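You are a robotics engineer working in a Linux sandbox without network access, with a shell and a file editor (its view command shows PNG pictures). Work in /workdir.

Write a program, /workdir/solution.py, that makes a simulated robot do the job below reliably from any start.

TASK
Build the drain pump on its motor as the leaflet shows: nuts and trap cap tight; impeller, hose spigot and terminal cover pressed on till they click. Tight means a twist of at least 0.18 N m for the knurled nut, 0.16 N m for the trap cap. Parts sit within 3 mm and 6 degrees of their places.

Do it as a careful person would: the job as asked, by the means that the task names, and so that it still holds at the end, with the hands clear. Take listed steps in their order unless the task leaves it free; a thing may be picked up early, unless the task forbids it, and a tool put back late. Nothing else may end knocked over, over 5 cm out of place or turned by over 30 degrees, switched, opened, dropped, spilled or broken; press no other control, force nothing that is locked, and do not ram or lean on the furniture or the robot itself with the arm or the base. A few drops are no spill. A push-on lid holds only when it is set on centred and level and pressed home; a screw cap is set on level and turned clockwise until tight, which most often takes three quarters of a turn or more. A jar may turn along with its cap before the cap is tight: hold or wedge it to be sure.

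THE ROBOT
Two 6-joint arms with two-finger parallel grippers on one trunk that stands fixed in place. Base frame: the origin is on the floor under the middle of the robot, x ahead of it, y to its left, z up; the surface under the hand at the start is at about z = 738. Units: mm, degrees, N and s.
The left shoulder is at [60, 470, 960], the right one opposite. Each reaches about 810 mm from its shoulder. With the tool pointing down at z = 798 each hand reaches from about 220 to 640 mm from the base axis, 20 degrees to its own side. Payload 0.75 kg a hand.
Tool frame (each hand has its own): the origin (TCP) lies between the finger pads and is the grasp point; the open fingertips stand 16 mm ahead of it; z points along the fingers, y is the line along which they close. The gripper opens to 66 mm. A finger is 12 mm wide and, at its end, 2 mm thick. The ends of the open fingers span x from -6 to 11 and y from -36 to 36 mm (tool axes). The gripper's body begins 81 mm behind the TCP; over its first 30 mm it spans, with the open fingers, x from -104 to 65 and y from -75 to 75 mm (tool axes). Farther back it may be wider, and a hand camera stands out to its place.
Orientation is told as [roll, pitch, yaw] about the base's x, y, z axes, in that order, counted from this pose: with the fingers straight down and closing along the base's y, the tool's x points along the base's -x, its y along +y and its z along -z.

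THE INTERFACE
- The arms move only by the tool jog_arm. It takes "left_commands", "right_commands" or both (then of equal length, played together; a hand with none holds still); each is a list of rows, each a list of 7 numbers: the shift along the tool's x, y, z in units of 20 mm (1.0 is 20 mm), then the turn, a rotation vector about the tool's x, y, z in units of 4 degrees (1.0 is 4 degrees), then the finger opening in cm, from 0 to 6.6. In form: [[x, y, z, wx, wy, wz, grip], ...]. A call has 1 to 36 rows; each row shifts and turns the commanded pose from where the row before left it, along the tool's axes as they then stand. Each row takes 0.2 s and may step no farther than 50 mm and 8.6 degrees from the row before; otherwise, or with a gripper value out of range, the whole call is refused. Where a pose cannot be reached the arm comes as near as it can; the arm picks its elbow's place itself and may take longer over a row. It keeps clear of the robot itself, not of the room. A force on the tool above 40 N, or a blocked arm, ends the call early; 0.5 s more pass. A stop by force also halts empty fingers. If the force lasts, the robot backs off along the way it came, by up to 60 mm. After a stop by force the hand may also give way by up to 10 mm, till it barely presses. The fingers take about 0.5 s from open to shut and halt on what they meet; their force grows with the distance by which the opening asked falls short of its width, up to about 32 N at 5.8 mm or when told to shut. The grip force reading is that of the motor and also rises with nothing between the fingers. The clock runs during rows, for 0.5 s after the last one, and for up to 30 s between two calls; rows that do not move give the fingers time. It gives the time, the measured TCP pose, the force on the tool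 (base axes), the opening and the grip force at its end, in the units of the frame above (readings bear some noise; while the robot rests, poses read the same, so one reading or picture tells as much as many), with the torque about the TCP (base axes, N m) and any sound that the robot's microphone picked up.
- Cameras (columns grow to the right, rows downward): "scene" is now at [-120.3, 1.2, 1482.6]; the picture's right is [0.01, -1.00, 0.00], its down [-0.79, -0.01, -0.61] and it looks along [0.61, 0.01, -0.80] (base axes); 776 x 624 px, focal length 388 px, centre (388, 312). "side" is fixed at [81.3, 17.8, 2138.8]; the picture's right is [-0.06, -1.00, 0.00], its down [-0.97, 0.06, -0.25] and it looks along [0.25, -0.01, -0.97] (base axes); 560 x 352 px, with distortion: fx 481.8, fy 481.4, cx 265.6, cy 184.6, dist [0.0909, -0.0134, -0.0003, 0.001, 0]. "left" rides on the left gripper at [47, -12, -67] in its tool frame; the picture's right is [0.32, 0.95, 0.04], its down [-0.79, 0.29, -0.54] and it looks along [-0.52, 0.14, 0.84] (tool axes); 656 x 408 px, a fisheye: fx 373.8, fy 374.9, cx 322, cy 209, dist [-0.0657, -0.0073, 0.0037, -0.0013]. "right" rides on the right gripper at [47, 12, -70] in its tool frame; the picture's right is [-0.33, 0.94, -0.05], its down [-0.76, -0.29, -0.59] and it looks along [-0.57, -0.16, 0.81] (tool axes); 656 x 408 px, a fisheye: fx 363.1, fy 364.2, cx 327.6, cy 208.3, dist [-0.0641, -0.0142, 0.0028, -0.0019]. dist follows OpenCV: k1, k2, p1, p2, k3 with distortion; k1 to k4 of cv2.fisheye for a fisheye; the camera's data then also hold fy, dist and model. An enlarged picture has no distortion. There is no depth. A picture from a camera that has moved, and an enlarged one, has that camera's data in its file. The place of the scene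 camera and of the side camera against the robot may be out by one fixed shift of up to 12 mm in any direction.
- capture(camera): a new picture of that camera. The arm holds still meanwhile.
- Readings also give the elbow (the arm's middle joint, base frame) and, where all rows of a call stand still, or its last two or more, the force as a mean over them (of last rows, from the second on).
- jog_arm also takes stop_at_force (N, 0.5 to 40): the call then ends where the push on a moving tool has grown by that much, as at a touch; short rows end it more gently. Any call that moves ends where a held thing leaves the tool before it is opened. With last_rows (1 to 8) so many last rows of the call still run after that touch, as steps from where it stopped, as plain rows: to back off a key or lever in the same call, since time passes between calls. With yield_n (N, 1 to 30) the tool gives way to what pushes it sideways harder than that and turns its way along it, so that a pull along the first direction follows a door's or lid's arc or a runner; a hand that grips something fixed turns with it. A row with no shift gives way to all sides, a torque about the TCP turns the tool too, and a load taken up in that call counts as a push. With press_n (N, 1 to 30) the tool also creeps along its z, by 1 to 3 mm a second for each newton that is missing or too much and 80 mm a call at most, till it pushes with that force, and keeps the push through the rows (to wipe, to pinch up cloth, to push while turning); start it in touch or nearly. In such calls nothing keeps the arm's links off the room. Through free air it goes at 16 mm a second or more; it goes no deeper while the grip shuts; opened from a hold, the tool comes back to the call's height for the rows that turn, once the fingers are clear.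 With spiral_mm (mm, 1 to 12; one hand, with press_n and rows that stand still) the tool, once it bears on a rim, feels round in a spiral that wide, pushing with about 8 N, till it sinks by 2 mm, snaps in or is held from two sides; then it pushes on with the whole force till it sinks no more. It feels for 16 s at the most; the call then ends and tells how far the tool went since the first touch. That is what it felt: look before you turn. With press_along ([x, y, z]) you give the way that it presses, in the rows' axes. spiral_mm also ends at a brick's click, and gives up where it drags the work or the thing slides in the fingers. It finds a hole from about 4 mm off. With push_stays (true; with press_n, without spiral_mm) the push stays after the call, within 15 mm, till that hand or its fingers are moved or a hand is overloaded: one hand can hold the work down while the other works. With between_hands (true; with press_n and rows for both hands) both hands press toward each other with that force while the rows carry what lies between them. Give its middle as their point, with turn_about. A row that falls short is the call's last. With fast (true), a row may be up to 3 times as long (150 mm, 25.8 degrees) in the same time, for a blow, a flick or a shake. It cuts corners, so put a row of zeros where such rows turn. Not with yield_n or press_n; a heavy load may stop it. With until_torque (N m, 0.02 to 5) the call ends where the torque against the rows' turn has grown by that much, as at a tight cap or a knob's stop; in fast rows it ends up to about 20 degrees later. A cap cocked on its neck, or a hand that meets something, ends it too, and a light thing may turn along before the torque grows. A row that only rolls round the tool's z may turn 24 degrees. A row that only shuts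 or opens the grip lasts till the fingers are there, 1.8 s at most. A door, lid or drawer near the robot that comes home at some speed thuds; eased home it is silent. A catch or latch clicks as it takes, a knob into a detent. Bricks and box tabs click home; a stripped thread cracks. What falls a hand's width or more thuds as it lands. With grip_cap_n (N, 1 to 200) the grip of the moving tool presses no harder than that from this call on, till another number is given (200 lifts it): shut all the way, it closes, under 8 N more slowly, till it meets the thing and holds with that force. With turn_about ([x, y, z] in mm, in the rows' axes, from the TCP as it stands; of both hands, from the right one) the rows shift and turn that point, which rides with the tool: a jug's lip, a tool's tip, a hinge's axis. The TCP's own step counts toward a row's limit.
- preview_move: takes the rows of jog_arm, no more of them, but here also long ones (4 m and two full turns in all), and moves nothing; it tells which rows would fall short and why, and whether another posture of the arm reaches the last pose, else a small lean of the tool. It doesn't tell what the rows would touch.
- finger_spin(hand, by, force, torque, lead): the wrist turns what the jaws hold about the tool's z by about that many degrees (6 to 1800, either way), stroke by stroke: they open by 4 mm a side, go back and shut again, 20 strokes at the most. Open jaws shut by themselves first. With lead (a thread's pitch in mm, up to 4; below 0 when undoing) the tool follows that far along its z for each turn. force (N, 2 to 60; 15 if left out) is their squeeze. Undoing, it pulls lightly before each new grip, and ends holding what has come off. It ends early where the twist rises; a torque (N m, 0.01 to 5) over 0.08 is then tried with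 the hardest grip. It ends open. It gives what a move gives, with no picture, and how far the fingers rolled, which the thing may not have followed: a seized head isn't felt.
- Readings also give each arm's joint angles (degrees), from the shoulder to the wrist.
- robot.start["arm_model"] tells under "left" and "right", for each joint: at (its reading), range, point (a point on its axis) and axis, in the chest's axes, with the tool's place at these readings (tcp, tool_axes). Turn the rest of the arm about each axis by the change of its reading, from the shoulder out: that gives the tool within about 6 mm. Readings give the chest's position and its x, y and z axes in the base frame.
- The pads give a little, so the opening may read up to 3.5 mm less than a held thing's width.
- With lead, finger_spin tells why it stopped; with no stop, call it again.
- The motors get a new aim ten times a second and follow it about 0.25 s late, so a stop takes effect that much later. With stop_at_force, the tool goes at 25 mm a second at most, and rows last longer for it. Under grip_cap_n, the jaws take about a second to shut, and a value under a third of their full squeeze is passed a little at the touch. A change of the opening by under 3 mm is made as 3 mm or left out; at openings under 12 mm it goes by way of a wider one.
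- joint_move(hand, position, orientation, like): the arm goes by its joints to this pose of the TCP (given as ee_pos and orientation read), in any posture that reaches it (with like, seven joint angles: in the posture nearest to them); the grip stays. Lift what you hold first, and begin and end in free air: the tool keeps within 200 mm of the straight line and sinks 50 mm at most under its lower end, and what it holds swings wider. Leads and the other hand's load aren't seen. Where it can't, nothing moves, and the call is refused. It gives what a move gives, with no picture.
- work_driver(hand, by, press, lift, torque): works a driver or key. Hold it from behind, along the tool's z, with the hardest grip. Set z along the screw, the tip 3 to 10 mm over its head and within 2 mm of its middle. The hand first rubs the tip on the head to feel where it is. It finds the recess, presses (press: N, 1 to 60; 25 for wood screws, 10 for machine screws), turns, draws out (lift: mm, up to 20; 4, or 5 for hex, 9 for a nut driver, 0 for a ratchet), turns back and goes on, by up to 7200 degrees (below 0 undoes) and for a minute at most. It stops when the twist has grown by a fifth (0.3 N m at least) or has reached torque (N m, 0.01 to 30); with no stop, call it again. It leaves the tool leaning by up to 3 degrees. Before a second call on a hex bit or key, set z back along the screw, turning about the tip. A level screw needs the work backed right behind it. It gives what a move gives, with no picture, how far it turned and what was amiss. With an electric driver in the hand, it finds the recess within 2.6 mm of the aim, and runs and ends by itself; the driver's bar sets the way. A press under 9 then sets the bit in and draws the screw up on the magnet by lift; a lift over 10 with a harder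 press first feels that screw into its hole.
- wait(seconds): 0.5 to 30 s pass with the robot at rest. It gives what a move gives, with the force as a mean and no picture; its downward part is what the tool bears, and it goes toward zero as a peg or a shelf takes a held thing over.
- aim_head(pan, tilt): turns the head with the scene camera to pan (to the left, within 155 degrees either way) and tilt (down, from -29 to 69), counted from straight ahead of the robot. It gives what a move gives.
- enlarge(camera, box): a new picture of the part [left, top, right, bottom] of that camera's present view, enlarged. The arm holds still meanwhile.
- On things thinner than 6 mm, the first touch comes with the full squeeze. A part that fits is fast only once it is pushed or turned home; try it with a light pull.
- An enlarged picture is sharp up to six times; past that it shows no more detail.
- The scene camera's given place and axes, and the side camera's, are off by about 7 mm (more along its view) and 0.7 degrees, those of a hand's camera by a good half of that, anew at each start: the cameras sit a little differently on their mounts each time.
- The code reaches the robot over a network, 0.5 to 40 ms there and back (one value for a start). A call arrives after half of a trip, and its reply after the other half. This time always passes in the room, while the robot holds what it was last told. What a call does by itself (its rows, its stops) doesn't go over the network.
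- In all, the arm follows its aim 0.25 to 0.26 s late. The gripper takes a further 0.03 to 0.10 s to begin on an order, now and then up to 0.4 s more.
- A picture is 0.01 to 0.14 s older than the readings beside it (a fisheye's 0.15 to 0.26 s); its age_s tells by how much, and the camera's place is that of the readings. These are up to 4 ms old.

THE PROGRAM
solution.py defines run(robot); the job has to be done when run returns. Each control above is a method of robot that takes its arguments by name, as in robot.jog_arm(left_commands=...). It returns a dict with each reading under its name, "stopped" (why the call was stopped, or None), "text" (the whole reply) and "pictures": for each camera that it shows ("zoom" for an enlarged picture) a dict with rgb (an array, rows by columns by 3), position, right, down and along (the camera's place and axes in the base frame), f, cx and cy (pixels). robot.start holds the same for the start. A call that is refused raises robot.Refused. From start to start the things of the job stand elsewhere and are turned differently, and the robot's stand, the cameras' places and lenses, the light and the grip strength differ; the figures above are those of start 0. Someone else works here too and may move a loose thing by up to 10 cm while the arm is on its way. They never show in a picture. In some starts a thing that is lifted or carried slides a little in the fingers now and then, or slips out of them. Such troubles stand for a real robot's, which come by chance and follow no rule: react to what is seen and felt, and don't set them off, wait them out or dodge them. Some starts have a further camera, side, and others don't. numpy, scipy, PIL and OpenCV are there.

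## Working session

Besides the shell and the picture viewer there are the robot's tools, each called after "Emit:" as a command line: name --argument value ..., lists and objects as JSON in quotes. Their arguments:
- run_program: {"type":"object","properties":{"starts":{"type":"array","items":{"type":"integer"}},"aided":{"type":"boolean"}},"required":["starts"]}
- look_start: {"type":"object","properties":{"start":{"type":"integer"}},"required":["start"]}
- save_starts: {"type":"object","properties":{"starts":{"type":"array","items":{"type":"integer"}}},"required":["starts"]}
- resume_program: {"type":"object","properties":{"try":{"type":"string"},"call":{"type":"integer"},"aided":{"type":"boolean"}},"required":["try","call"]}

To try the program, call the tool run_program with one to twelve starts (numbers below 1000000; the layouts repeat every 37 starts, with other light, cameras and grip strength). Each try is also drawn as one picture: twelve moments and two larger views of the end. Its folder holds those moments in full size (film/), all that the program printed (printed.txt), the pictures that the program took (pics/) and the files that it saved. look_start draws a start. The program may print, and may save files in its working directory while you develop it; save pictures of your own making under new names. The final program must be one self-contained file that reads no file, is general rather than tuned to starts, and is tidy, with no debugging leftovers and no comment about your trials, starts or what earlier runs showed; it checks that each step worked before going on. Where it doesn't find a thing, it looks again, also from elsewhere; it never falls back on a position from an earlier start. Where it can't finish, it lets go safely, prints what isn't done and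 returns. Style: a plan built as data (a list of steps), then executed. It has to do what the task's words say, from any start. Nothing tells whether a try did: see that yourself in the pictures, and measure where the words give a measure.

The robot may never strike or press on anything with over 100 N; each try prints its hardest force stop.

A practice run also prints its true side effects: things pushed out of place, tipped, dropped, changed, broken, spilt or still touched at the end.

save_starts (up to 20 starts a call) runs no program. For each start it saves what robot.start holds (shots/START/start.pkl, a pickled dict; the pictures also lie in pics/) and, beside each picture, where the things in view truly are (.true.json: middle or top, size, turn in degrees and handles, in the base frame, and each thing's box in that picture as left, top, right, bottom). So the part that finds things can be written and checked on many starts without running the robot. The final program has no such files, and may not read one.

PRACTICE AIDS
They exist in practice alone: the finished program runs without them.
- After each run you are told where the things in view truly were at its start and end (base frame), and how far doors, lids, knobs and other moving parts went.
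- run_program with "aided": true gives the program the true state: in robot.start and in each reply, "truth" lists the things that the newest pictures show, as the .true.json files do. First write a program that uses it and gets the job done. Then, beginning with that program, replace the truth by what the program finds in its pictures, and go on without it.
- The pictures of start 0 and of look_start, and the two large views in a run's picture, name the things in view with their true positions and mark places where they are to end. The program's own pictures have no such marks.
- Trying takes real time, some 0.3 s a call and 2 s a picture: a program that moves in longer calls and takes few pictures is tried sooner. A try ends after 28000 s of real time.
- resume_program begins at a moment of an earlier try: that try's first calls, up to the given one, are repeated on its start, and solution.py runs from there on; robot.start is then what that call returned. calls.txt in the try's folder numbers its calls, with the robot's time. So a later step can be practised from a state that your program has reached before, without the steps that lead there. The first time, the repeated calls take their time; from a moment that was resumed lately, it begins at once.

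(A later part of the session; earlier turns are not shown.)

View /workdir/tmp/g.png

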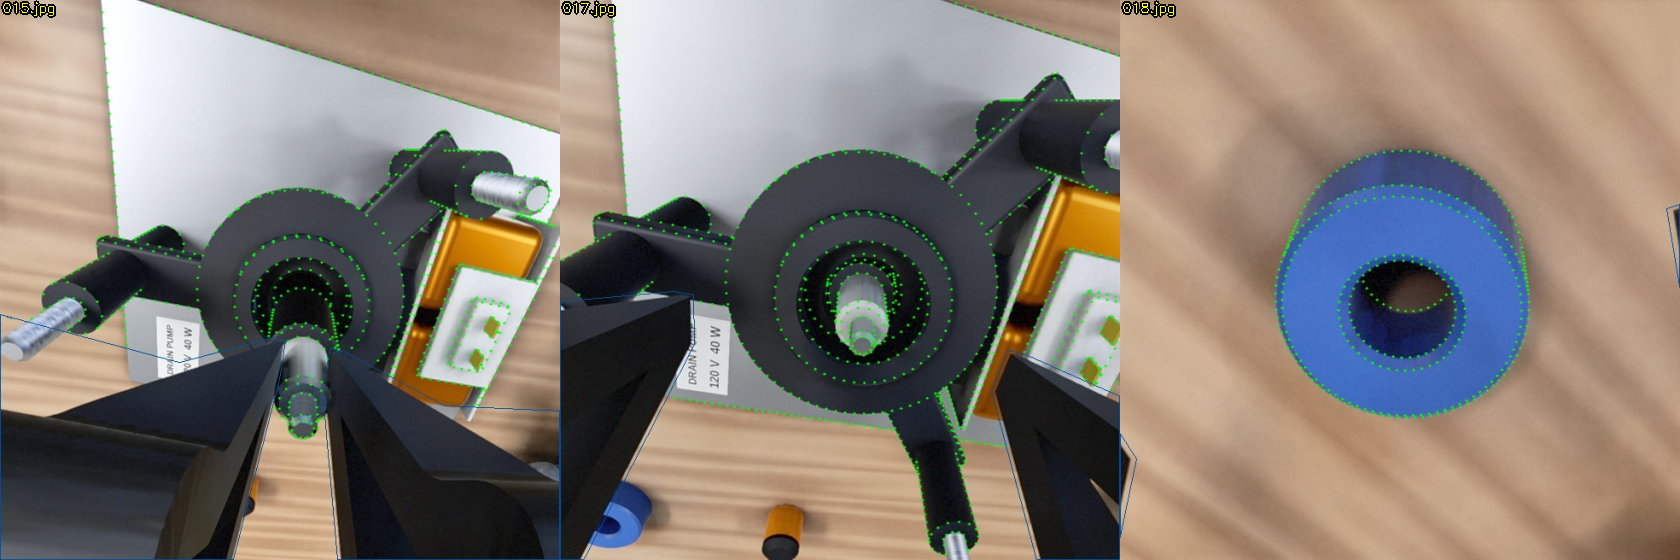

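```bash
cd /workdir && ls && wc -l src/*.py *.py && cat build.py
```

```text
build.py
dev.py
devtail.py
dims.py
dims2.py
exp.py
exp2.py
exp3.py
mont.py
pics
runs
shots
solution.py
src
start0
t1.py
t2.py
t3.py
t4.py
t5.py
t6.py
tmp
    87 src/a_geom.py
   224 src/b_vision.py
    83 src/c_parts.py
    38 src/d_kin.py
    70 src/e_est.py
   183 src/f_arm.py
    79 src/g_world.py
   116 src/h_plan.py
   192 src/i_job.py
     6 build.py
    27 dev.py
    58 devtail.py
    51 dims.py
    65 dims2.py
    58 exp.py
    20 exp2.py
    20 exp3.py
    16 mont.py
  1154 solution.py
    18 t1.py
    23 t2.py
    13 t3.py
    37 t4.py
    13 t5.py
    11 t6.py
  2662 total
import sys,glob,os,re
names=sys.argv[1]
code=''.join(open(f).read() for f in sorted(glob.glob('/workdir/src/*.py')) if names in('all','final') or os.path.basename(f)[0] in names)
if names=='final': code=''.join(l for l in code.splitlines(True) if not l.rstrip().endswith('# dev'))
for f in sys.argv[2:]: code+='\n\n'+(open(f).read() if f.endswith('.py') else f+'\n')
open('/workdir/solution.py','w').write(code); compile(code,'solution.py','exec')
```

```bash
cd /workdir && cat src/a_geom.py src/b_vision.py
```

```text
import itertools
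import math
from collections import namedtuple

import cv2
import numpy as np
from scipy.spatial import cKDTree
from scipy.spatial.transform import Rotation

cv2.setNumThreads(1)
DEG = math.pi / 180
X, Y, Z = np.eye(3)


# ---------------------------------------------------------------- poses (4 x 4, mm)

def rot(vector):
    return cv2.Rodrigues(np.asarray(vector, float))[0]


def rotvec(matrix):
    return Rotation.from_matrix(matrix[:3, :3]).as_rotvec()


def pose(position=(0, 0, 0), rotation=None):
    result = np.eye(4)
    result[:3, 3] = position
    if rotation is not None:
        result[:3, :3] = rotation
    return result


def inv(t):
    return pose(-t[:3, :3].T @ t[:3, 3], t[:3, :3].T)


def apply(t, points):
    return np.asarray(points, float) @ t[:3, :3].T + t[:3, 3]


def unit(vector):
    return vector / (np.linalg.norm(vector, axis=-1, keepdims=True) + 1e-12)


def norm(vector):
    return float(np.linalg.norm(vector))


def wrap(angle, period=2 * math.pi):
    return (angle + period / 2) % period - period / 2


def heading(vector):
    return math.atan2(vector[1], vector[0])


def toward(angle):
    return np.array([math.cos(angle), math.sin(angle), 0.0])


def shifted(t, shift):
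    return pose(t[:3, 3] + shift, t[:3, :3])


def turned(t, vector, about):
    """The pose after a turn (rotation vector, base axes) about a point."""
    r = rot(vector)
    return pose(about + r @ (t[:3, 3] - about), r @ t[:3, :3])


def twist(step):
    """Pose from three shifts and a rotation vector."""
    return pose(step[:3], rot(step[3:]))


def untwist(t):
    return np.r_[t[:3, 3], rotvec(t)]


def upright(position, yaw=0.0):
    return pose(position, rot(Z * yaw))


def turn_between(a, b):
    """Rotation vector of the least turn that takes direction a to direction b."""
    axis = np.cross(a, b)
    return unit(axis) * math.atan2(norm(axis), a @ b)


# ---------------------------------------------------------------- solid models

class Model:
    """Turned solids (x, y, outline as (radius, height) pairs, counter-clockwise) and boxes
    (x0, x1, y0, y1, z0, z1, yaw). Blockers are boxes that only hide, lines are bare edges."""

    def __init__(self, lathes=(), boxes=(), blockers=(), lines=()):
        cones = [(x, y, *a, *b) for x, y, outline in lathes for a, b in zip(outline, outline[1:])]
        cones = np.array(cones, float).reshape(-1, 6)
        flat = np.abs(cones[:, 3] - cones[:, 5]) < 1e-2
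        self.discs, self.cones = cones[flat], cones[~flat]
        self.circles = list(dict.fromkeys((x, y, r, z) for x, y, outline in lathes for r, z in outline if r > 0))
        self.boxes = [np.array(box, float) for box in (*boxes, *blockers)]
        self.lines = [(np.array(a, float), np.array(b, float)) for a, b in lines]
        for box in boxes:
            corners = np.array(list(itertools.product(box[0:2], box[2:4], box[4:6]))) @ rot(Z * box[6]).T
            self.lines += [(corners[i], corners[i | bit]) for i in range(8) for bit in (1, 2, 4) if not i & bit]
        cloud = [self.edges(np.array([0, 0, 1e4]), 5.0)[0]]
        for x, y, r0, z0, r1, z1 in self.cones:
            for share in np.linspace(0, 1, int(abs(z1 - z0) / 9) + 2)[1:-1]:
                ring = np.linspace(0, 2 * math.pi, int(r0) + 3, endpoint=False)
                cloud.append([(r0 + share * (r1 - r0)) * toward(a) + (x, y, z0 + share * (z1 - z0)) for a in ring])
        self.cloud = np.vstack(cloud)
        self.height, self.radius = self.cloud[:, 2].max(), np.hypot(*self.cloud[:, :2].T).max()

    def edges(self, eye, step):
        """Points and directions along all creases and along the outlines seen from the eye."""
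        points, tangents = [], []
        for x, y, r, z in self.circles:
            a = np.linspace(0, 2 * math.pi, max(10, int(6.28 * r / step + 0.37)), endpoint=False) + z
            points.append(np.c_[x + r * np.cos(a), y + r * np.sin(a), 0 * a + z])
            tangents.append(np.c_[-np.sin(a), np.cos(a), 0 * a])
        lines = list(self.lines)
        for x, y, r0, z0, r1, z1 in self.cones:
            cosine = (r0 + (r1 - r0) * (eye[2] - z0) / (z1 - z0)) / (math.hypot(eye[0] - x, eye[1] - y) + 1e-9)
            if abs(cosine) < 0.97 and abs(z1 - z0) > 2.5:
                for sign in (-1, 1):
                    out = toward(heading(eye - (x, y, 0)) + sign * math.acos(cosine))
                    lines.append(((r0 + 0.01) * out + (x, y, z0), (r1 + 0.01) * out + (x, y, z1)))
        for a, b in lines:
            count = int(norm(b - a) / step + 0.37)
            points.append(a + np.outer((np.arange(count) + 0.5) / max(count, 1), b - a))
            tangents.append(np.tile(unit(b - a), (count, 1)))
        return np.vstack(points), np.vstack(tangents)

    def first_hit(self, eye, points):
        """Share of the way from the eye to each point at which the model is first met."""
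        d = points - eye
        d[np.abs(d) < 1e-9] = 1e-9
        dx, dy, dz = d[:, :1], d[:, 1:2], d[:, 2:]
        best = np.full(len(d), np.inf)
        if len(self.discs):
            x, y, r0, z0, r1, _ = self.discs.T
            t = (z0 - eye[2]) / dz
            rr = (eye[0] - x + t * dx) ** 2 + (eye[1] - y + t * dy) ** 2
            best = np.where((t > 0) & ((rr - r0 ** 2) * (rr - r1 ** 2) <= 0), t, np.inf).min(1)
        if len(self.cones):
            x, y, r0, z0, r1, z1 = self.cones.T
            k = (r1 - r0) / (z1 - z0)
            ex, ey, er = eye[0] - x, eye[1] - y, r0 + k * (eye[2] - z0)
            a = dx ** 2 + dy ** 2 - (k * dz) ** 2 + 1e-12
            b = ex * dx + ey * dy - er * k * dz
            gap = b * b - a * (ex ** 2 + ey ** 2 - er ** 2)
            root = np.sqrt(np.abs(gap))
            for t in ((-b - root) / a, (-b + root) / a):
                z = eye[2] + t * dz
                best = np.minimum(best, np.where((gap > 0) & (t > 0) & ((z - z0) * (z - z1) <= 0), t, np.inf).min(1))
        for box in self.boxes:
            r = rot(Z * box[6])
            way = d @ r + 1e-12
            low, high = (box[0:6:2] - eye @ r) / way, (box[1:6:2] - eye @ r) / way
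            near, far = np.minimum(low, high).max(1), np.maximum(low, high).min(1)
            best = np.minimum(best, np.where((near < far) & (near > 0), near, np.inf))
        return best

    def hides(self, eye, points):
        return self.first_hit(eye, points) < 1 - 0.25 / np.linalg.norm(points - eye, axis=1)


# ---------------------------------------------------------------- pictures and edge fitting

Fit = namedtuple("Fit", "pose information support count")


class View:
    """An undistorted picture. All poses in here are in the camera's frame."""
    BINS = 8

    def __init__(self, picture):
        self.rgb = picture["rgb"]
        self.f, self.centre = float(picture["f"]), np.array([picture["cx"], picture["cy"]], float) - 0.5
        u, _, vt = np.linalg.svd(np.c_[picture["right"], picture["down"], picture["along"]])
        self.told = pose(picture["position"], u @ vt)
        self.size = np.array(self.rgb.shape[1::-1])
        self.free = np.ones(self.rgb.shape[:2], np.uint8)
        tone = cv2.GaussianBlur(self.rgb.astype(np.float32), (0, 0), 0.8)
        self.tone = np.sqrt((tone + 6) / (np.percentile(tone[::8, ::8], 90) + 30))
        self._distances = None

    def project(self, points):
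        return self.f * points[..., :2] / np.maximum(points[..., 2:], 1.0) + self.centre

    def ray(self, pixels):
        flat = (np.asarray(pixels, float) - self.centre) / self.f
        return np.concatenate([flat, np.ones_like(flat[..., :1])], -1)

    def shows(self, points):
        uv = self.project(points)
        inside = (points[:, 2] > 5) & (uv > 3).all(1) & (uv < self.size - 4).all(1)
        uv = np.clip(uv, 0, self.size - 1).astype(int)
        return inside & (self.free[uv[:, 1], uv[:, 0]] > 0)

    def distances(self):
        """For each edge direction, the distance in pixels to the nearest clear edge, at half size."""
        if self._distances is None:
            half = cv2.resize(self.tone, None, fx=0.5, fy=0.5, interpolation=cv2.INTER_AREA)
            gx, gy = cv2.Sobel(half, -1, 1, 0), cv2.Sobel(half, -1, 0, 1)
            best = (gx ** 2 + gy ** 2).argmax(2)[..., None]
            gx, gy = (np.take_along_axis(g, best, 2)[..., 0] for g in (gx, gy))
            edge = cv2.Canny((gx * 1000).astype(np.int16), (gy * 1000).astype(np.int16), 170, 330, L2gradient=True) > 0
            angle = np.arctan2(gy, gx) / math.pi * self.BINS
            self._distances = 2 * np.stack([
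                cv2.distanceTransform(np.uint8(~(edge & (np.abs(wrap(angle - k, self.BINS)) < 0.95))), cv2.DIST_L2, 3)
                for k in range(self.BINS)]).clip(0, 500)
        return self._distances

    def samples(self, model, where, others, spacing):
        """Visible edge points of the model: pixels, normals and the pixels' change with a twist."""
        eye = inv(where)[:3, 3]
        points, tangents = model.edges(eye, spacing * norm(eye) / self.f)
        for test in [lambda p: ~self.shows(apply(where, p)), lambda p: model.hides(eye, p)] + [
                lambda p, m=m, t=inv(t): m.hides(t[:3, 3], apply(t @ where, p)) for m, t in others]:
            keep = ~test(points)
            points, tangents = points[keep], tangents[keep]
        seen = apply(where, points)
        uv = self.project(seen)
        along = unit(self.project(seen + 0.01 * tangents @ where[:3, :3].T) - uv)
        moves = [np.tile(axis, (len(points), 1)) for axis in (X, Y, Z)] + [np.cross(axis, points) for axis in (X, Y, Z)]
        moves = np.stack(moves, 1) @ where[:3, :3].T
        change = (self.project(seen[:, None] + 1e-4 * moves) - uv[:, None]) * 1e4
        return uv, np.c_[-along[:, 1], along[:, 0]], change

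    def edges_across(self, uv, normals, reach, count=4):
        """The strongest edges along each normal: their offsets and weights."""
        steps = np.arange(-reach - 2, reach + 3, dtype=np.float32)
        along = np.c_[normals[:, 1], -normals[:, 0]]
        strips = [cv2.remap(self.tone, ((uv + k * along)[:, None] + steps[None, :, None] * normals[:, None]).astype(np.float32),
                            None, cv2.INTER_LINEAR, borderMode=cv2.BORDER_REPLICATE) for k in (-2.5, -1, 1, 2.5)]
        mean = sum(strips) / 4
        slope = np.linalg.norm(mean[:, 2:] - mean[:, :-2], axis=2)
        slant = np.linalg.norm(strips[2] - strips[1], axis=2)[:, 2:-2]
        left, mid, right = slope[:, :-2], slope[:, 1:-1], slope[:, 2:]
        strength = np.where((mid > left) & (mid >= right) & (slant < 0.5 * mid + 0.01) & (mid > 0.03), mid, 0)
        offsets = steps[2:-2] + np.clip(0.5 * (left - right) / (left - 2 * mid + right - 1e-9), -0.5, 0.5)
        top = np.argsort(-strength, 1)[:, :count]
        strength = np.take_along_axis(strength, top, 1)
        return np.take_along_axis(offsets, top, 1), strength ** 2 / (strength ** 2 + 0.12 ** 2)

    def search(self, model, where, spread, others=(), tries=2500):
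        """Likely poses round `where`; the columns of spread are twists of one standard deviation."""
        uv, normals, change = self.samples(model, where, others, 7)
        if len(uv) < 12:
            return where
        random = np.random.default_rng(0)
        some = random.permutation(len(uv))[:220]
        uv, normals = uv[some], normals[some]
        change = np.einsum("nkc,kj->jnc", change[some], spread).reshape(spread.shape[1], -1)
        bins = np.round(np.arctan2(normals[:, 1], normals[:, 0]) / math.pi * self.BINS).astype(int) % self.BINS
        maps = self.distances()
        axes, gains, _ = np.linalg.svd(change / math.sqrt(len(uv)), full_matrices=False)
        crowd = random.normal(size=(tries, len(gains))) * 1.2
        crowd[0] = 0
        width = max(gains[0] * 0.3, 3.0)
        while True:
            at = ((uv.ravel() + crowd @ change) * 0.5 + 0.25).astype(np.int32)
            gap = maps[bins, at[:, 1::2].clip(0, maps.shape[1] - 1), at[:, 0::2].clip(0, maps.shape[2] - 1)]
            score = (1 / (1 + (gap / np.float32(width)) ** 2)).mean(1) - 0.002 * (crowd ** 2).sum(1)
            best = crowd[np.argsort(-score)[:30]]
            if width < 2.5:
                return where @ twist(spread @ best[0])
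            jitter = random.normal(size=(30, 25, len(gains))) * np.minimum(0.45 * width / (gains + 1e-9), 0.6)
            jitter[:, 0] = 0
            crowd = (best[:, None] + jitter @ axes.T).reshape(-1, len(gains))
            width *= 0.72

    def refine(self, model, where, spread, others=(), start=None, widths=(4.0, 2.0, 1.1)):
        """Least-squares fit of the model's edges to the picture's, with `where` and spread as the prior."""
        state = np.zeros(spread.shape[1])
        if start is not None:
            state = np.linalg.lstsq(spread, untwist(inv(where) @ start), rcond=None)[0]
        for width in widths:
            uv, normals, change = self.samples(model, where @ twist(spread @ state), others, 3 + 1.5 * width)
            if len(uv) < 12:
                return Fit(where, np.zeros((6, 6)), 0.0, 0)
            offsets, strength = self.edges_across(uv, normals, int(3 * width + 1))
            full = np.einsum("nkc,nc->nk", change, normals)
            slope, step = full @ spread, np.zeros(len(state))
            trust = min(1.0, 60 / len(uv)) / (0.6 * width) ** 2
            for _ in range(6):
                miss = offsets - (slope @ step)[:, None]
                near = strength * np.exp(-0.5 * (miss / width) ** 2)
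                weights = near / (near.sum(1, keepdims=True) + 0.25)
                weight = trust * weights.sum(1)
                step += np.linalg.solve(slope.T @ (slope * weight[:, None]) + np.eye(len(state)),
                                        trust * slope.T @ (weights * miss).sum(1) - state - step)
            state += step
        support = float(((np.abs(miss) < 1.6) * np.sqrt(strength)).max(1).mean())
        return Fit(where @ twist(spread @ state), full.T @ (full * weight[:, None]), support, len(uv))

    def find(self, model, where, spread, others=()):
        """The better of the fits that begin at the expected pose and at the searched one."""
        starts = [None, self.search(model, where, spread, others)]
        return max((self.refine(model, where, spread, others, start) for start in starts), key=lambda fit: fit.support)


def spread_about(frame, shifts, turns):
    """Twists of a model that is uncertain by shifts (mm) along and turns (degrees) about the axes
    of `frame`, a pose in the model's own frame."""
    axes, origin = frame[:3, :3].T, frame[:3, 3]
    columns = [np.r_[axis * size, 0, 0, 0] for axis, size in zip(axes, np.broadcast_to(shifts, 3)) if size]
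    columns += [np.r_[np.cross(origin, axis), axis] * size * DEG for axis, size in zip(axes, np.broadcast_to(turns, 3)) if size]
    return np.array(columns).T
```

```bash
cd /workdir && cat src/c_parts.py src/d_kin.py
```

```text
# ---------------------------------------------------------------- the pump, at its nominal size

STUDS = [tuple(60 * toward(angle * DEG)[:2]) for angle in (90, -35, 215)]
OUTLET = tuple(62 * toward(28 * DEG)[:2])


def turned_part(*outline):
    return Model([(0, 0, outline)])


MOTOR = Model(
    [(0, 0, [(24, 6), (24, 46.6), (37, 46.6), (37, 54), (23.9, 54), (23.9, 56.8), (17.4, 56.8), (17, 45), (11, 45), (11, 12)])]
    + [(x, y, [(6.9, 6), (6.9, 90.3), (3, 90.3), (3, 114), (2.2, 115), (0, 115)]) for x, y in STUDS],
    [(-75, 75, -105, 80, 5.5, 6, 0), (-24.2, 24.2, -90, -56, 42, 45.7, 0), (-14.2, 14.2, -79.3, -65, 45.7, 51.4, 0),
     (-44, 44, -90.4, -88.6, 6, 44.2, 0), (-44, 44, -45.3, -43.5, 6, 44.2, 0),
     (4, 10, -72.5, -71.9, 51.4, 60.8, 0), (-10, -4, -72.5, -71.9, 51.4, 60.8, 0)]
    + [(30, 68.5, -8.5, 8.5, 47, 53.7, heading(stud)) for stud in STUDS],
    [(-40, 40, -88, -46, 7, 42, 0), (-31, 31, -44, 12, 14, 35, 0), (-28, 28, -95, -90, 14, 35, 0)])
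HOUSING = Model(
    [(0, 0, [(29.5, 0), (37, 0), (37, 46), (35, 48), (28, 48), (28, 64), (24, 64), (24, 75), (23, 76), (20.4, 76),
             (18.9, 74.5), (18.9, 42.4), (11.6, 42.4), (11.6, 40), (29.5, 40), (29.5, 0)]),
     (*OUTLET, [(0, 16), (16.6, 16), (16.6, 38), (13, 38), (13, 52.5), (12, 53.6), (10.6, 53.6), (9.4, 52.4), (9.4, 34), (0, 34)])]
    + [(x, y, [(3.7, 36), (10.6, 36), (10.6, 48), (3.7, 48), (3.7, 36)]) for x, y in STUDS],
    [(33, 54, -4.9, 4.9, 36.4, 47.6, heading(stud)) for stud in STUDS],
    [(33, 50, -8, 8, 18, 36, heading(OUTLET))])
ROTOR = turned_part((0, 0), (8, 0), (9.9, 2), (9.9, 32.3), (9.2, 33), (6.5, 33), (6.5, 53.9), (5.3, 55.1), (3, 55.1),
                    (3, 63.3), (2.2, 64.2), (0, 64.2))
SEAL = turned_part((6.9, 0), (15.4, 0), (16.4, 1), (16.4, 14), (15.4, 15), (8.15, 15), (6.9, 13.75), (6.9, 0))
IMPELLER = Model([(0, 0, [(0, 0), (8, 0), (8, 20.5), (6.5, 22), (0, 22)])],
                 [(7, 22, -1.45, 1.45, 0.1, 11.8, k * 90 * DEG) for k in range(4)])
GASKET = turned_part((24.85, 0), (28, 0), (28.75, 0.8), (28.75, 7.4), (28.15, 8), (25.6, 8), (24.85, 7.2), (24.85, 0))
NUT = turned_part((3.25, 0), (7, 0), (7, 5.2), (12.45, 5.2), (12.45, 14.95), (11.4, 16), (3.25, 16), (3.25, 0))
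VALVE = turned_part((0, 0), (8, 0), (8.95, 1), (8.95, 20), (8.95, 22.5), (6, 26), (0, 26))
SPIGOT = turned_part((14.5, 0), (16.5, 0), (16.5, 29), (14.4, 31), (11.1, 31), (11.1, 51), (10, 52), (7.8, 52), (7.8, 27),
                     (13.4, 27), (13.4, 1.2), (14.5, 0))
STRAINER = turned_part((0, 0), (16.5, 0), (18.55, 1.6), (18.55, 39.4), (17.95, 40), (15.45, 40), (15.45, 3), (0, 3))
CAP = turned_part((0, 26), (24.5, 26), (24.5, 0), (27.95, 0), (27.95, 27.9), (26.95, 29), (0, 29))
COVER = Model([], [(-18, 18, -11, 11, 0, 20, 0)])
BLOCK = Model([(0, 0, [(11, 20.02), (11, -0.02)])], [(-30, 30, -30, 30, 0, 20, 0)])

# pinch, waist: (height, width) at which the part is held to fit it and to carry it; squeeze in N;
# period: the turn in degrees after which it fits again, 0 for any turn
Kind = namedtuple("Kind", "name model pinch waist squeeze period")
KINDS = {kind.name: kind for kind in [
    Kind("motor", MOTOR, None, None, 0, 360),
    Kind("rotor block", BLOCK, None, None, 0, 90),
    Kind("magnet rotor", ROTOR, (50, 13), (28, 20), 20, 0),
    Kind("shaft seal", SEAL, (14, 33), (11, 33), 8, 0),
    Kind("impeller", IMPELLER, (19.5, 16), (20, 16), 30, 0),
    Kind("gasket ring", GASKET, (8, 57.5), (9, 57.5), 2, 0),
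    Kind("housing", HOUSING, (72, 48), (73, 48), 30, 360),
    Kind("knurled nut", NUT, (11.5, 25), (11.5, 25), 25, 0),
    Kind("check valve", VALVE, (22, 18), (16, 18), 12, 0),
    Kind("hose spigot", SPIGOT, (40, 22), (21, 33), 30, 0),
    Kind("coin strainer", STRAINER, (36, 37), (28, 37), 12, 0),
    Kind("trap cap", CAP, (16, 56), (16, 56), 25, 0),
    Kind("terminal cover", COVER, (14, 22), (12, 22), 25, 180),
]}


def finger_edges(width):
    """The edges of both fingers that stand out in a hand camera's picture, in the tool's frame."""
    edges = [((-1.27, -0.07, 16), (-15.71, 3.96, -24)), ((8.61, 3.52, 14), (14.25, 15.76, -14)), ((8.21, -0.07, 16), (-1.27, -0.07, 16))]
    return Model(lines=[[(x, side * (width / 2 + y), z) for x, y, z in edge] for edge in edges for side in (-1, 1)])


def hand_room(points, opening):
    """How near a hand comes to any of these points of its tool frame; negative where it meets them."""
    x, y, z = points[:, 0], np.abs(points[:, 1]), points[:, 2]
    back = np.clip(16 - z, 0, None)
    solids = [(x - 8.5 - 0.2 * back, -1.5 - 0.36 * back - x, y - opening / 2 - np.minimum(2.5 + 0.44 * back, 36), z - 16),
              (x - 62, 25 - x, y - 28, z + 62), (x - 65, -104 - x, y - 75, z + 81, -150 - z), (np.abs(x) - 50, y - 45, z + 150, -240 - z)]
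    room = 200.0
    for gaps in solids:
        gaps = np.array(gaps)
        room = (np.linalg.norm(np.maximum(gaps, 0), axis=0) + np.minimum(gaps.max(0), 0)).min(initial=room)
    return room


HAND_CORNERS = np.array([*itertools.product((65, -104), (-75, 75), (-81, -150)), *itertools.product((62,), (-28, 28), (-62,))])
PINCH = np.array([0.0, 0.0, 10.0])


# ---------------------------------------------------------------- arm kinematics

UPPER_ARM, FOREARM, HAND_LENGTH = (59.55, 300.0), 300.0, 199.8
TOOL_AXES = np.array([[0.0, 0, 1], [0, 1, 0], [-1, 0, 0]])
FINGERS_DOWN = np.diag([-1.0, 1, -1])
JOINT_LOW = np.array([-170, -98, 14, -170, -100, -172]) * DEG
JOINT_HIGH = np.array([170, 67, 173, 170, 122, 172]) * DEG


def forward(q, shoulder, longer=(0, 0, 0)):
    r = rot(Z * q[0]) @ rot(Y * q[1])
    elbow = shoulder + r @ (UPPER_ARM[0], 0, UPPER_ARM[1] + longer[0])
    r = r @ rot(Y * (q[2] - 90 * DEG))
    wrist = elbow + r[:, 0] * (FOREARM + longer[1])
    r = r @ rot(X * q[3]) @ rot(Y * q[4]) @ rot(X * q[5])
    return pose(wrist + r[:, 0] * (HAND_LENGTH + longer[2]), r @ TOOL_AXES)


def inverse(tool, shoulder):
    """Joint angles with the elbow up and the wrist unflipped, or None out of reach."""
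    x, y, z = tool[:3, 3] - HAND_LENGTH * tool[:3, 2] - shoulder
    upper, span = math.hypot(*UPPER_ARM), math.sqrt(x * x + y * y + z * z)
    if not 60 < span < upper + FOREARM:
        return None
    bend, kink = math.acos((span ** 2 - upper ** 2 - FOREARM ** 2) / (2 * upper * FOREARM)), math.atan2(*UPPER_ARM)
    lean = math.atan2(math.hypot(x, y), z) - math.atan2(FOREARM * math.sin(bend), upper + FOREARM * math.cos(bend))
    q = [math.atan2(y, x), lean - kink, bend + kink]
    r = (rot(Z * q[0]) @ rot(Y * (q[1] + q[2] - 90 * DEG))).T @ tool[:3, :3] @ TOOL_AXES.T
    return np.array(q + [math.atan2(r[1, 0], -r[2, 0]), math.acos(np.clip(r[0, 0], -1, 1)), math.atan2(r[0, 1], r[0, 2])])


def jacobian(q, shoulder):
    """Shift (mm) and turn of the tool, in base axes, for a turn of each joint."""
    here = forward(q, shoulder)
    moved = [forward(q + step, shoulder) for step in 1e-5 * np.eye(6)]
    return 1e5 * np.array([np.r_[t[:3, 3] - here[:3, 3], rotvec(t[:3, :3] @ here[:3, :3].T)] for t in moved]).T
```

```bash
cd /workdir && cat src/e_est.py src/f_arm.py src/g_world.py
```

```text
# ---------------------------------------------------------------- what is known, and how well

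class Belief:
    """One Kalman filter over the errors of arms and cameras and the places of the things."""

    def __init__(self):
        self.state, self.covariance, self.slots = np.zeros(0), np.zeros((0, 0)), {}

    def __getitem__(self, key):
        return self.state[self.slots[key]]

    def reset(self, key, value, deviation):
        if key not in self.slots:
            self.slots[key] = len(self.state) + np.arange(len(deviation))
            self.state = np.r_[self.state, np.zeros(len(deviation))]
            self.covariance = np.pad(self.covariance, (0, len(deviation)))
        at = self.slots[key]
        self.state[at] = value
        self.covariance[at] = self.covariance[:, at] = 0
        self.loosen(key, deviation)

    def loosen(self, key, deviation):
        self.covariance[self.slots[key], self.slots[key]] += np.square(deviation)

    def fade(self, key, share, deviation):
        at = self.slots[key]
        self.state[at] *= share
        self.covariance[at] *= share
        self.covariance[:, at] *= share
        self.loosen(key, np.multiply(deviation, math.sqrt(1 - share ** 2)))

    def _slope(self, predict, keys):
        back, slope = inv(predict()), np.zeros((6, len(self.state)))
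        for i in np.concatenate([self.slots[key] for key in keys]):
            self.state[i] += 1e-5
            slope[:, i] = untwist(back @ predict()) * 1e5
            self.state[i] -= 1e-5
        return slope

    def spread(self, predict, keys):
        """Twists of one standard deviation of a predicted pose."""
        slope = self._slope(predict, keys)
        sizes, axes = np.linalg.eigh(slope @ self.covariance @ slope.T)
        return axes * np.sqrt(np.maximum(sizes, 1e-12))

    def update(self, predict, keys, fit, gate=np.inf):
        """Takes in a fitted pose, unless it disagrees with the belief by more than the gate."""
        sizes, axes = np.linalg.eigh(fit.information)
        whiten, before = (axes * np.sqrt(np.maximum(sizes, 0))).T, self.state.copy()
        noise = np.eye(6) + whiten @ np.diag(MODEL_ERROR ** 2) @ whiten.T
        for _ in range(4):
            slope = whiten @ self._slope(predict, keys)
            miss = whiten @ untwist(inv(predict()) @ fit.pose) + slope @ (self.state - before)
            weight = np.linalg.inv(slope @ self.covariance @ slope.T + noise)
            gain = self.covariance @ slope.T @ weight
            step = before + gain @ miss - self.state
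            self.state += step
            if norm(slope @ step) < 30:
                break
        if miss @ weight @ miss > gate:
            self.state = before
            return False
        keep = np.eye(len(before)) - gain @ slope
        self.covariance = keep @ self.covariance @ keep.T + gain @ noise @ gain.T
        return True


MODEL_ERROR = np.r_[0.08, 0.08, 0.15, [0.05 * DEG] * 3]


# ---------------------------------------------------------------- one arm

class Trouble(Exception):
    """A move or a check did not come out as it should."""


class Arm:
    """Drives one hand to true poses, allowing for the arm's errors and its joints' friction."""
    # joint zeros, joint gains, sag, link lengths, shoulder shift, shoulder tilt
    ERRORS = np.r_[np.array([1.5, 1.5, 1.5, 3, 2, 2]) * DEG, [0.007] * 6, [0.6 * DEG] * 2, 1.5, 1.5, 1.5, [3.0] * 3, [0.4 * DEG] * 2]
    SLACK = np.r_[[0.35] * 3, [0.08 * DEG] * 3]
    STIFFNESS = np.array([43.0, 125, 160, 12, 42, 9]) * 1000    # N mm per radian
    FRICTION = np.array([[-0.15, -2.65, -1.1, -0.15, -0.3, -0.22], [0.15, -0.1, 0.0, 0.15, 0.3, 0.22]]) * DEG
    WIDE = 66.0

    def __init__(self, robot, belief, side):
        self.robot, self.belief, self.side = robot, belief, side
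        self.sign = 1 if side == "left" else -1
        self.shoulder = np.add(robot.start["chest position"], robot.start["arm_model"][side]["point"][1])
        self.keys = [(side, "errors"), (side, "slack"), (side, "mount")]
        for key, deviation in zip(self.keys, (self.ERRORS, self.SLACK, np.r_[[3.5] * 3, [0.3 * DEG] * 3])):
            belief.reset(key, 0, deviation)
        self.q, self.opening, self.sounds, self.trim = None, self.WIDE, "", np.zeros((2, 6))
        self.read(robot.start)
        self.lag = self.band(self.q).mean(0)
        self.lens = robot.start["pictures"][side]
        self.bracket = inv(forward(self.q, self.shoulder)) @ View(self.lens).told

    def read(self, reply):
        side = self.side
        axes = Rotation.from_euler("xyz", reply[side + "_orientation"], degrees=True).as_matrix() @ FINGERS_DOWN
        q = inverse(pose(reply[side + "_ee_pos"], axes), self.shoulder)
        joints = np.delete(reply[side + "_joint angles"], 2) * DEG * [-self.sign, 1, 1, -self.sign, 1, -self.sign]
        q = joints if q is None or np.abs(q - joints).max() > 0.5 * DEG else q
        if self.q is not None:
            self.lag = self.lag + self.q - q
            self.belief.fade(self.keys[1], math.exp(-0.05 - norm(q - self.q) / (25 * DEG)), self.SLACK)
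        self.q, self.reply, self.width = q, reply, reply[side + "_width"]
        self.sounds += " ".join(str(value) for key, value in reply.items() if key.startswith(("sound", "heard")))

    def pose(self, q=None):
        """The true pose of the tool at these joint readings."""
        q = self.q if q is None else q
        zeros, gains, sag, longer, shift, tilt = np.split(self.belief[self.keys[0]], [6, 12, 14, 17, 20])
        true = q + zeros + gains * (q - (0, 0.5, 1.2, 0, 1.5, 0))
        true[1:3] += sag * (self.load(q)[1:3] - 1)
        result = turned(forward(true, self.shoulder + shift, longer), (*tilt, 0), self.shoulder)
        return result @ twist(self.belief[self.keys[1]])

    def mount(self):
        return self.bracket @ twist(self.belief[self.keys[2]])

    def camera(self):
        return self.pose() @ self.mount()

    def joints_for(self, target):
        """The joint readings that put the tool truly at this pose, or None."""
        error = self.belief[self.keys[0]]
        aim = shifted(target, -error[17:20])
        for _ in range(4):
            q = inverse(aim, self.shoulder)
            if q is None:
                return None
            q = q - error[:6]
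            miss = target @ inv(self.pose(q))
            aim = miss @ aim
            if norm(apply(miss, target[:3, 3]) - target[:3, 3]) < 0.02:
                break
        return q if (q > JOINT_LOW).all() and (q < JOINT_HIGH).all() else None

    def raised(self, tool, height):
        """This pose at no less than that height, drawn in if it would be out of reach."""
        tool = shifted(tool, Z * max(0.0, height - tool[2, 3]))
        wrist = tool[:3, 3] - HAND_LENGTH * tool[:3, 2] - self.shoulder
        return shifted(tool, -toward(heading(wrist)) * max(0.0, norm(wrist[:2]) - math.sqrt(596 ** 2 - wrist[2] ** 2)))

    @staticmethod
    def load(q):
        """Weight borne by each joint, as a share of that with the arm well out."""
        forearm = math.sin(q[1] + q[2])
        return np.array([1, 0.75 * math.sin(q[1] + 0.2) + 0.46 * forearm, forearm, 1, 1, 1])

    def band(self, q):
        """How far the command leads each joint when it turns down and when it turns up."""
        return self.trim + self.FRICTION * (1 + np.array([0, 0.75, 1.0, 0, 0, 0]) * (self.load(q) - 1))

    def strain(self, q, force):
        """The joints' deflection under a force at the fingertips."""
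        wrench = np.r_[force, np.cross(16 * self.pose(q)[:3, 2], force)]
        return jacobian(q + self.belief[self.keys[0]][:6], self.shoulder).T @ wrench / self.STIFFNESS

    def call(self, rows, **options):
        self.read(self.robot.jog_arm(**{self.side + "_commands": [[*map(float, row), self.opening / 10] for row in rows]}, **options))

    def grip(self, opening, squeeze=200):
        self.opening = float(np.clip(opening, 0, self.WIDE))
        self.call(np.zeros((2, 6)), grip_cap_n=squeeze)

    def command(self, aims):
        """Sends joint commands as rows and keeps track of how far the joints trail them."""
        last, steps = self.q + self.lag, []
        for aim in aims:
            size = untwist(inv(forward(last, self.shoulder)) @ forward(aim, self.shoulder))
            count = int(max(norm(size[:3]) / 44, norm(size[3:]) / (7.8 * DEG), np.abs(aim - last).max() / (12 * DEG))) + 1
            steps += [last + (aim - last) * (i + 1) / count for i in range(count)]
            last = aim
        for first in range(0, len(steps), 36):
            chunk = [self.q + self.lag] + steps[first:first + 36]
            poses = [forward(q, self.shoulder) for q in chunk]
            self.call([untwist(inv(a) @ b) / np.repeat([20, 4 * DEG], 3) for a, b in zip(poses, poses[1:])])
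            self.lag = chunk[-1] - self.q
            if self.reply["stopped"]:
                self.lag = self.band(self.q).mean(0)
                raise Trouble(f"the {self.side} arm was stopped: {self.reply['stopped']}")

    def follow(self, path, push=None):
        """Leads the joints along a path of readings; push (N) builds up along it."""
        aims, at, lead = [], self.q, np.clip(self.lag, *self.band(self.q))
        for i, q in enumerate(path):
            low, high = self.band(q)
            moving = np.abs(q - at) > 0.05 * DEG
            lead = np.where(moving, np.where(q > at, high, low), lead)
            at = np.where(moving, q, at)
            aims.append(q + lead)
            if push is not None:
                strain = self.strain(q, np.broadcast_to(push, (len(path), 3))[i])
                aims[-1] = q + strain + np.where(moving, lead, np.clip(lead + 2 * strain, low, high))
        self.command(aims)

    def line(self, start, target, step=40.0):
        """Joint readings along the straight way between two true poses."""
        shift, turn = target[:3, 3] - start[:3, 3], rotvec(target[:3, :3] @ start[:3, :3].T)
        count = int(max(norm(shift) / step, norm(turn) / (7 * DEG))) + 1
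        path = [self.joints_for(pose(start[:3, 3] + share * shift, rot(share * turn) @ start[:3, :3]))
                for share in np.arange(1, count + 1) / count]
        if any(q is None for q in path):
            raise Trouble("the way is out of reach")
        return path

    def move(self, target, step=15.0, push=None):
        self.follow(self.line(self.pose(), target, step), push)

    def lift(self, by, step=10.0):
        self.move(self.raised(self.pose(), self.pose()[2, 3] + by), step)

    def relax(self):
        """Takes the push out of the joints without moving them."""
        slack = self.q + self.band(self.q).mean(0)
        self.command([(self.q + self.lag + slack) / 2, slack])

    def settle(self, target, within, point=PINCH):
        """Backs off upward and comes in again until a point of the tool rests over its place.
        The joints stick and slip, so every approach ends a little differently."""
        back = np.array([-0.35, -0.7, -0.9, 1.0, 1.6, -1.2]) * DEG
        q = self.line(target, target)[0]
        for attempt in range(9):
            miss = apply(self.pose(), point) - apply(target, point)
            if norm(miss * (1, 1, 0.35)) < within * (1 + 0.12 * attempt) and norm(rotvec(inv(target) @ self.pose())) < 1.2 * within * DEG:
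                break
            self.follow([q + back * share for share in (1, 1, 0.6, 0.3, 0.1, 0)])
            gap = np.clip(q - self.q, -DEG, DEG)
            self.trim[(back < 0) * 1, range(6)] += gap * np.where(np.abs(gap) > 0.25 * np.abs(back), 0.7, 0.35)
            self.trim = np.clip(self.trim, -1.2 * np.abs(back), 1.2 * np.abs(back))
        log("  settle", attempt, miss)  # dev

    def look(self, point, half_angle):
        """An enlarged picture round a point, with the fingers masked out."""
        self.read(self.robot.wait(seconds=0.5))
        x, y, z = apply(inv(self.camera()), point)
        bent = math.atan2(math.hypot(x, y), z) / max(math.hypot(x, y), 1e-6) * self.lens["f"]
        rows, columns = self.lens["rgb"].shape[:2]
        half = half_angle * DEG * self.lens["f"]
        u, v = np.clip(self.lens["cx"] + bent * x, half, columns - half), np.clip(self.lens["cy"] + bent * y, 20, rows - 20)
        box = [int(u - half), int(v - 20), int(u + half), int(v + 20)]
        view = View(self.robot.enlarge(camera=self.side, box=box)["pictures"]["zoom"])
        outlines = [[(8.8, -0.5, 16.6), (-1.9, -0.5, 16.6), (8.8, 3.2, 16.6), (-28, 7, -56), (18, 22, -26), (10, 7, -50), (0, 30, -50)],
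                    [(19, 7, -22), (22, 40, -20), (26, 7, -36), (28, 40, -36), (0, 7, -56), (0, 60, -50)]]
        for side, outline in itertools.product((-1, 1), outlines):
            corners = apply(inv(self.mount()), [(x, side * (self.width / 2 + y), z) for x, y, z in outline])
            cv2.fillConvexPoly(view.free, cv2.convexHull(view.project(corners).clip(-9000, 9000).astype(np.int32)), 0)
        return view


# ---------------------------------------------------------------- the things on the bench

class Thing:
    """A part that rides on the table, on a hand or on another part."""

    def __init__(self, kind, bench):
        self.kind, self.bench, self.parent, self.anchor = kind, bench, None, None

    @property
    def keys(self):
        return [self] + self.parent.keys

    def put(self, parent, where, shifts, turns):
        """Notes a new pose, unsure by so many mm and degrees in the parent's axes."""
        self.parent, self.anchor = parent, inv(parent.pose()) @ where
        self.bench.belief.reset(self, 0, np.zeros(6))
        self.loosen(shifts, turns)

    def loosen(self, shifts, turns):
        self.bench.belief.loosen(self, np.r_[np.broadcast_to(shifts, 3), np.broadcast_to(turns, 3) * DEG])

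    def pose(self):
        step = self.bench.belief[self]
        return self.parent.pose() @ pose(self.anchor[:3, 3] + step[:3], rot(step[3:]) @ self.anchor[:3, :3])

    def middle(self):
        return apply(self.pose(), Z * self.kind.model.height * self.bench.scale / 2)

    def cloud(self, where=None):
        return apply(self.pose() if where is None else where, self.kind.model.cloud * self.bench.scale)


class Bench:
    """The table and all that is known to stand on it."""
    keys = ["bench"]

    def __init__(self, belief):
        self.belief, self.things, self.clutter = belief, [], np.zeros((0, 3))
        belief.reset("bench", [1.0, 738.0], [0.05, 7.0])

    @property
    def scale(self):
        return self.belief["bench"][0]

    @property
    def top(self):
        return self.belief["bench"][1]

    def pose(self):
        return pose(Z * self.top)

    def nominal(self, where):
        return pose(where[:3, 3] / self.scale, where[:3, :3])

    def rest(self, thing, where, shift, turn):
        thing.put(self, where, (shift, shift, 0.15), (0.1, 0.1, turn))

    def obstacles(self, *but):
        """Points on everything that a hand has to keep clear of."""
        stand = [(181, y, z) for y in range(-650, 651, 10) for z in (780, 805, 835)]
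        return np.vstack([stand, self.clutter] + [thing.cloud() for thing in self.things if thing not in but])

    def see(self, eye, view, thing, least=0.33):
        """Fits a thing's model to a picture and learns from it; False if it is not there."""
        def predict():
            return self.nominal(inv(eye.camera()) @ thing.pose())

        keys, camera, model = list(dict.fromkeys(eye.keys + thing.keys + self.keys)), inv(eye.camera()), thing.kind.model
        sight = unit(apply(camera, thing.middle()))
        others = [(other.kind.model, self.nominal(camera @ other.pose())) for other in self.things if other is not thing
                  and norm(np.cross(sight, apply(camera, other.middle()))) < model.radius + other.kind.model.radius + 35]
        before = predict()  # dev
        fit = view.find(model, predict(), 1.3 * self.belief.spread(predict, keys), others)
        fit = view.refine(model, fit.pose, spread_about(pose(Z * model.height / 2), 2.0, 1.5), others, widths=(2.0, 1.1))
        seen = fit.support > least and fit.count > 25 and self.belief.update(predict, keys, fit, 45)
        show(view, thing, fit, others, seen, before)  # dev
        return seen
```

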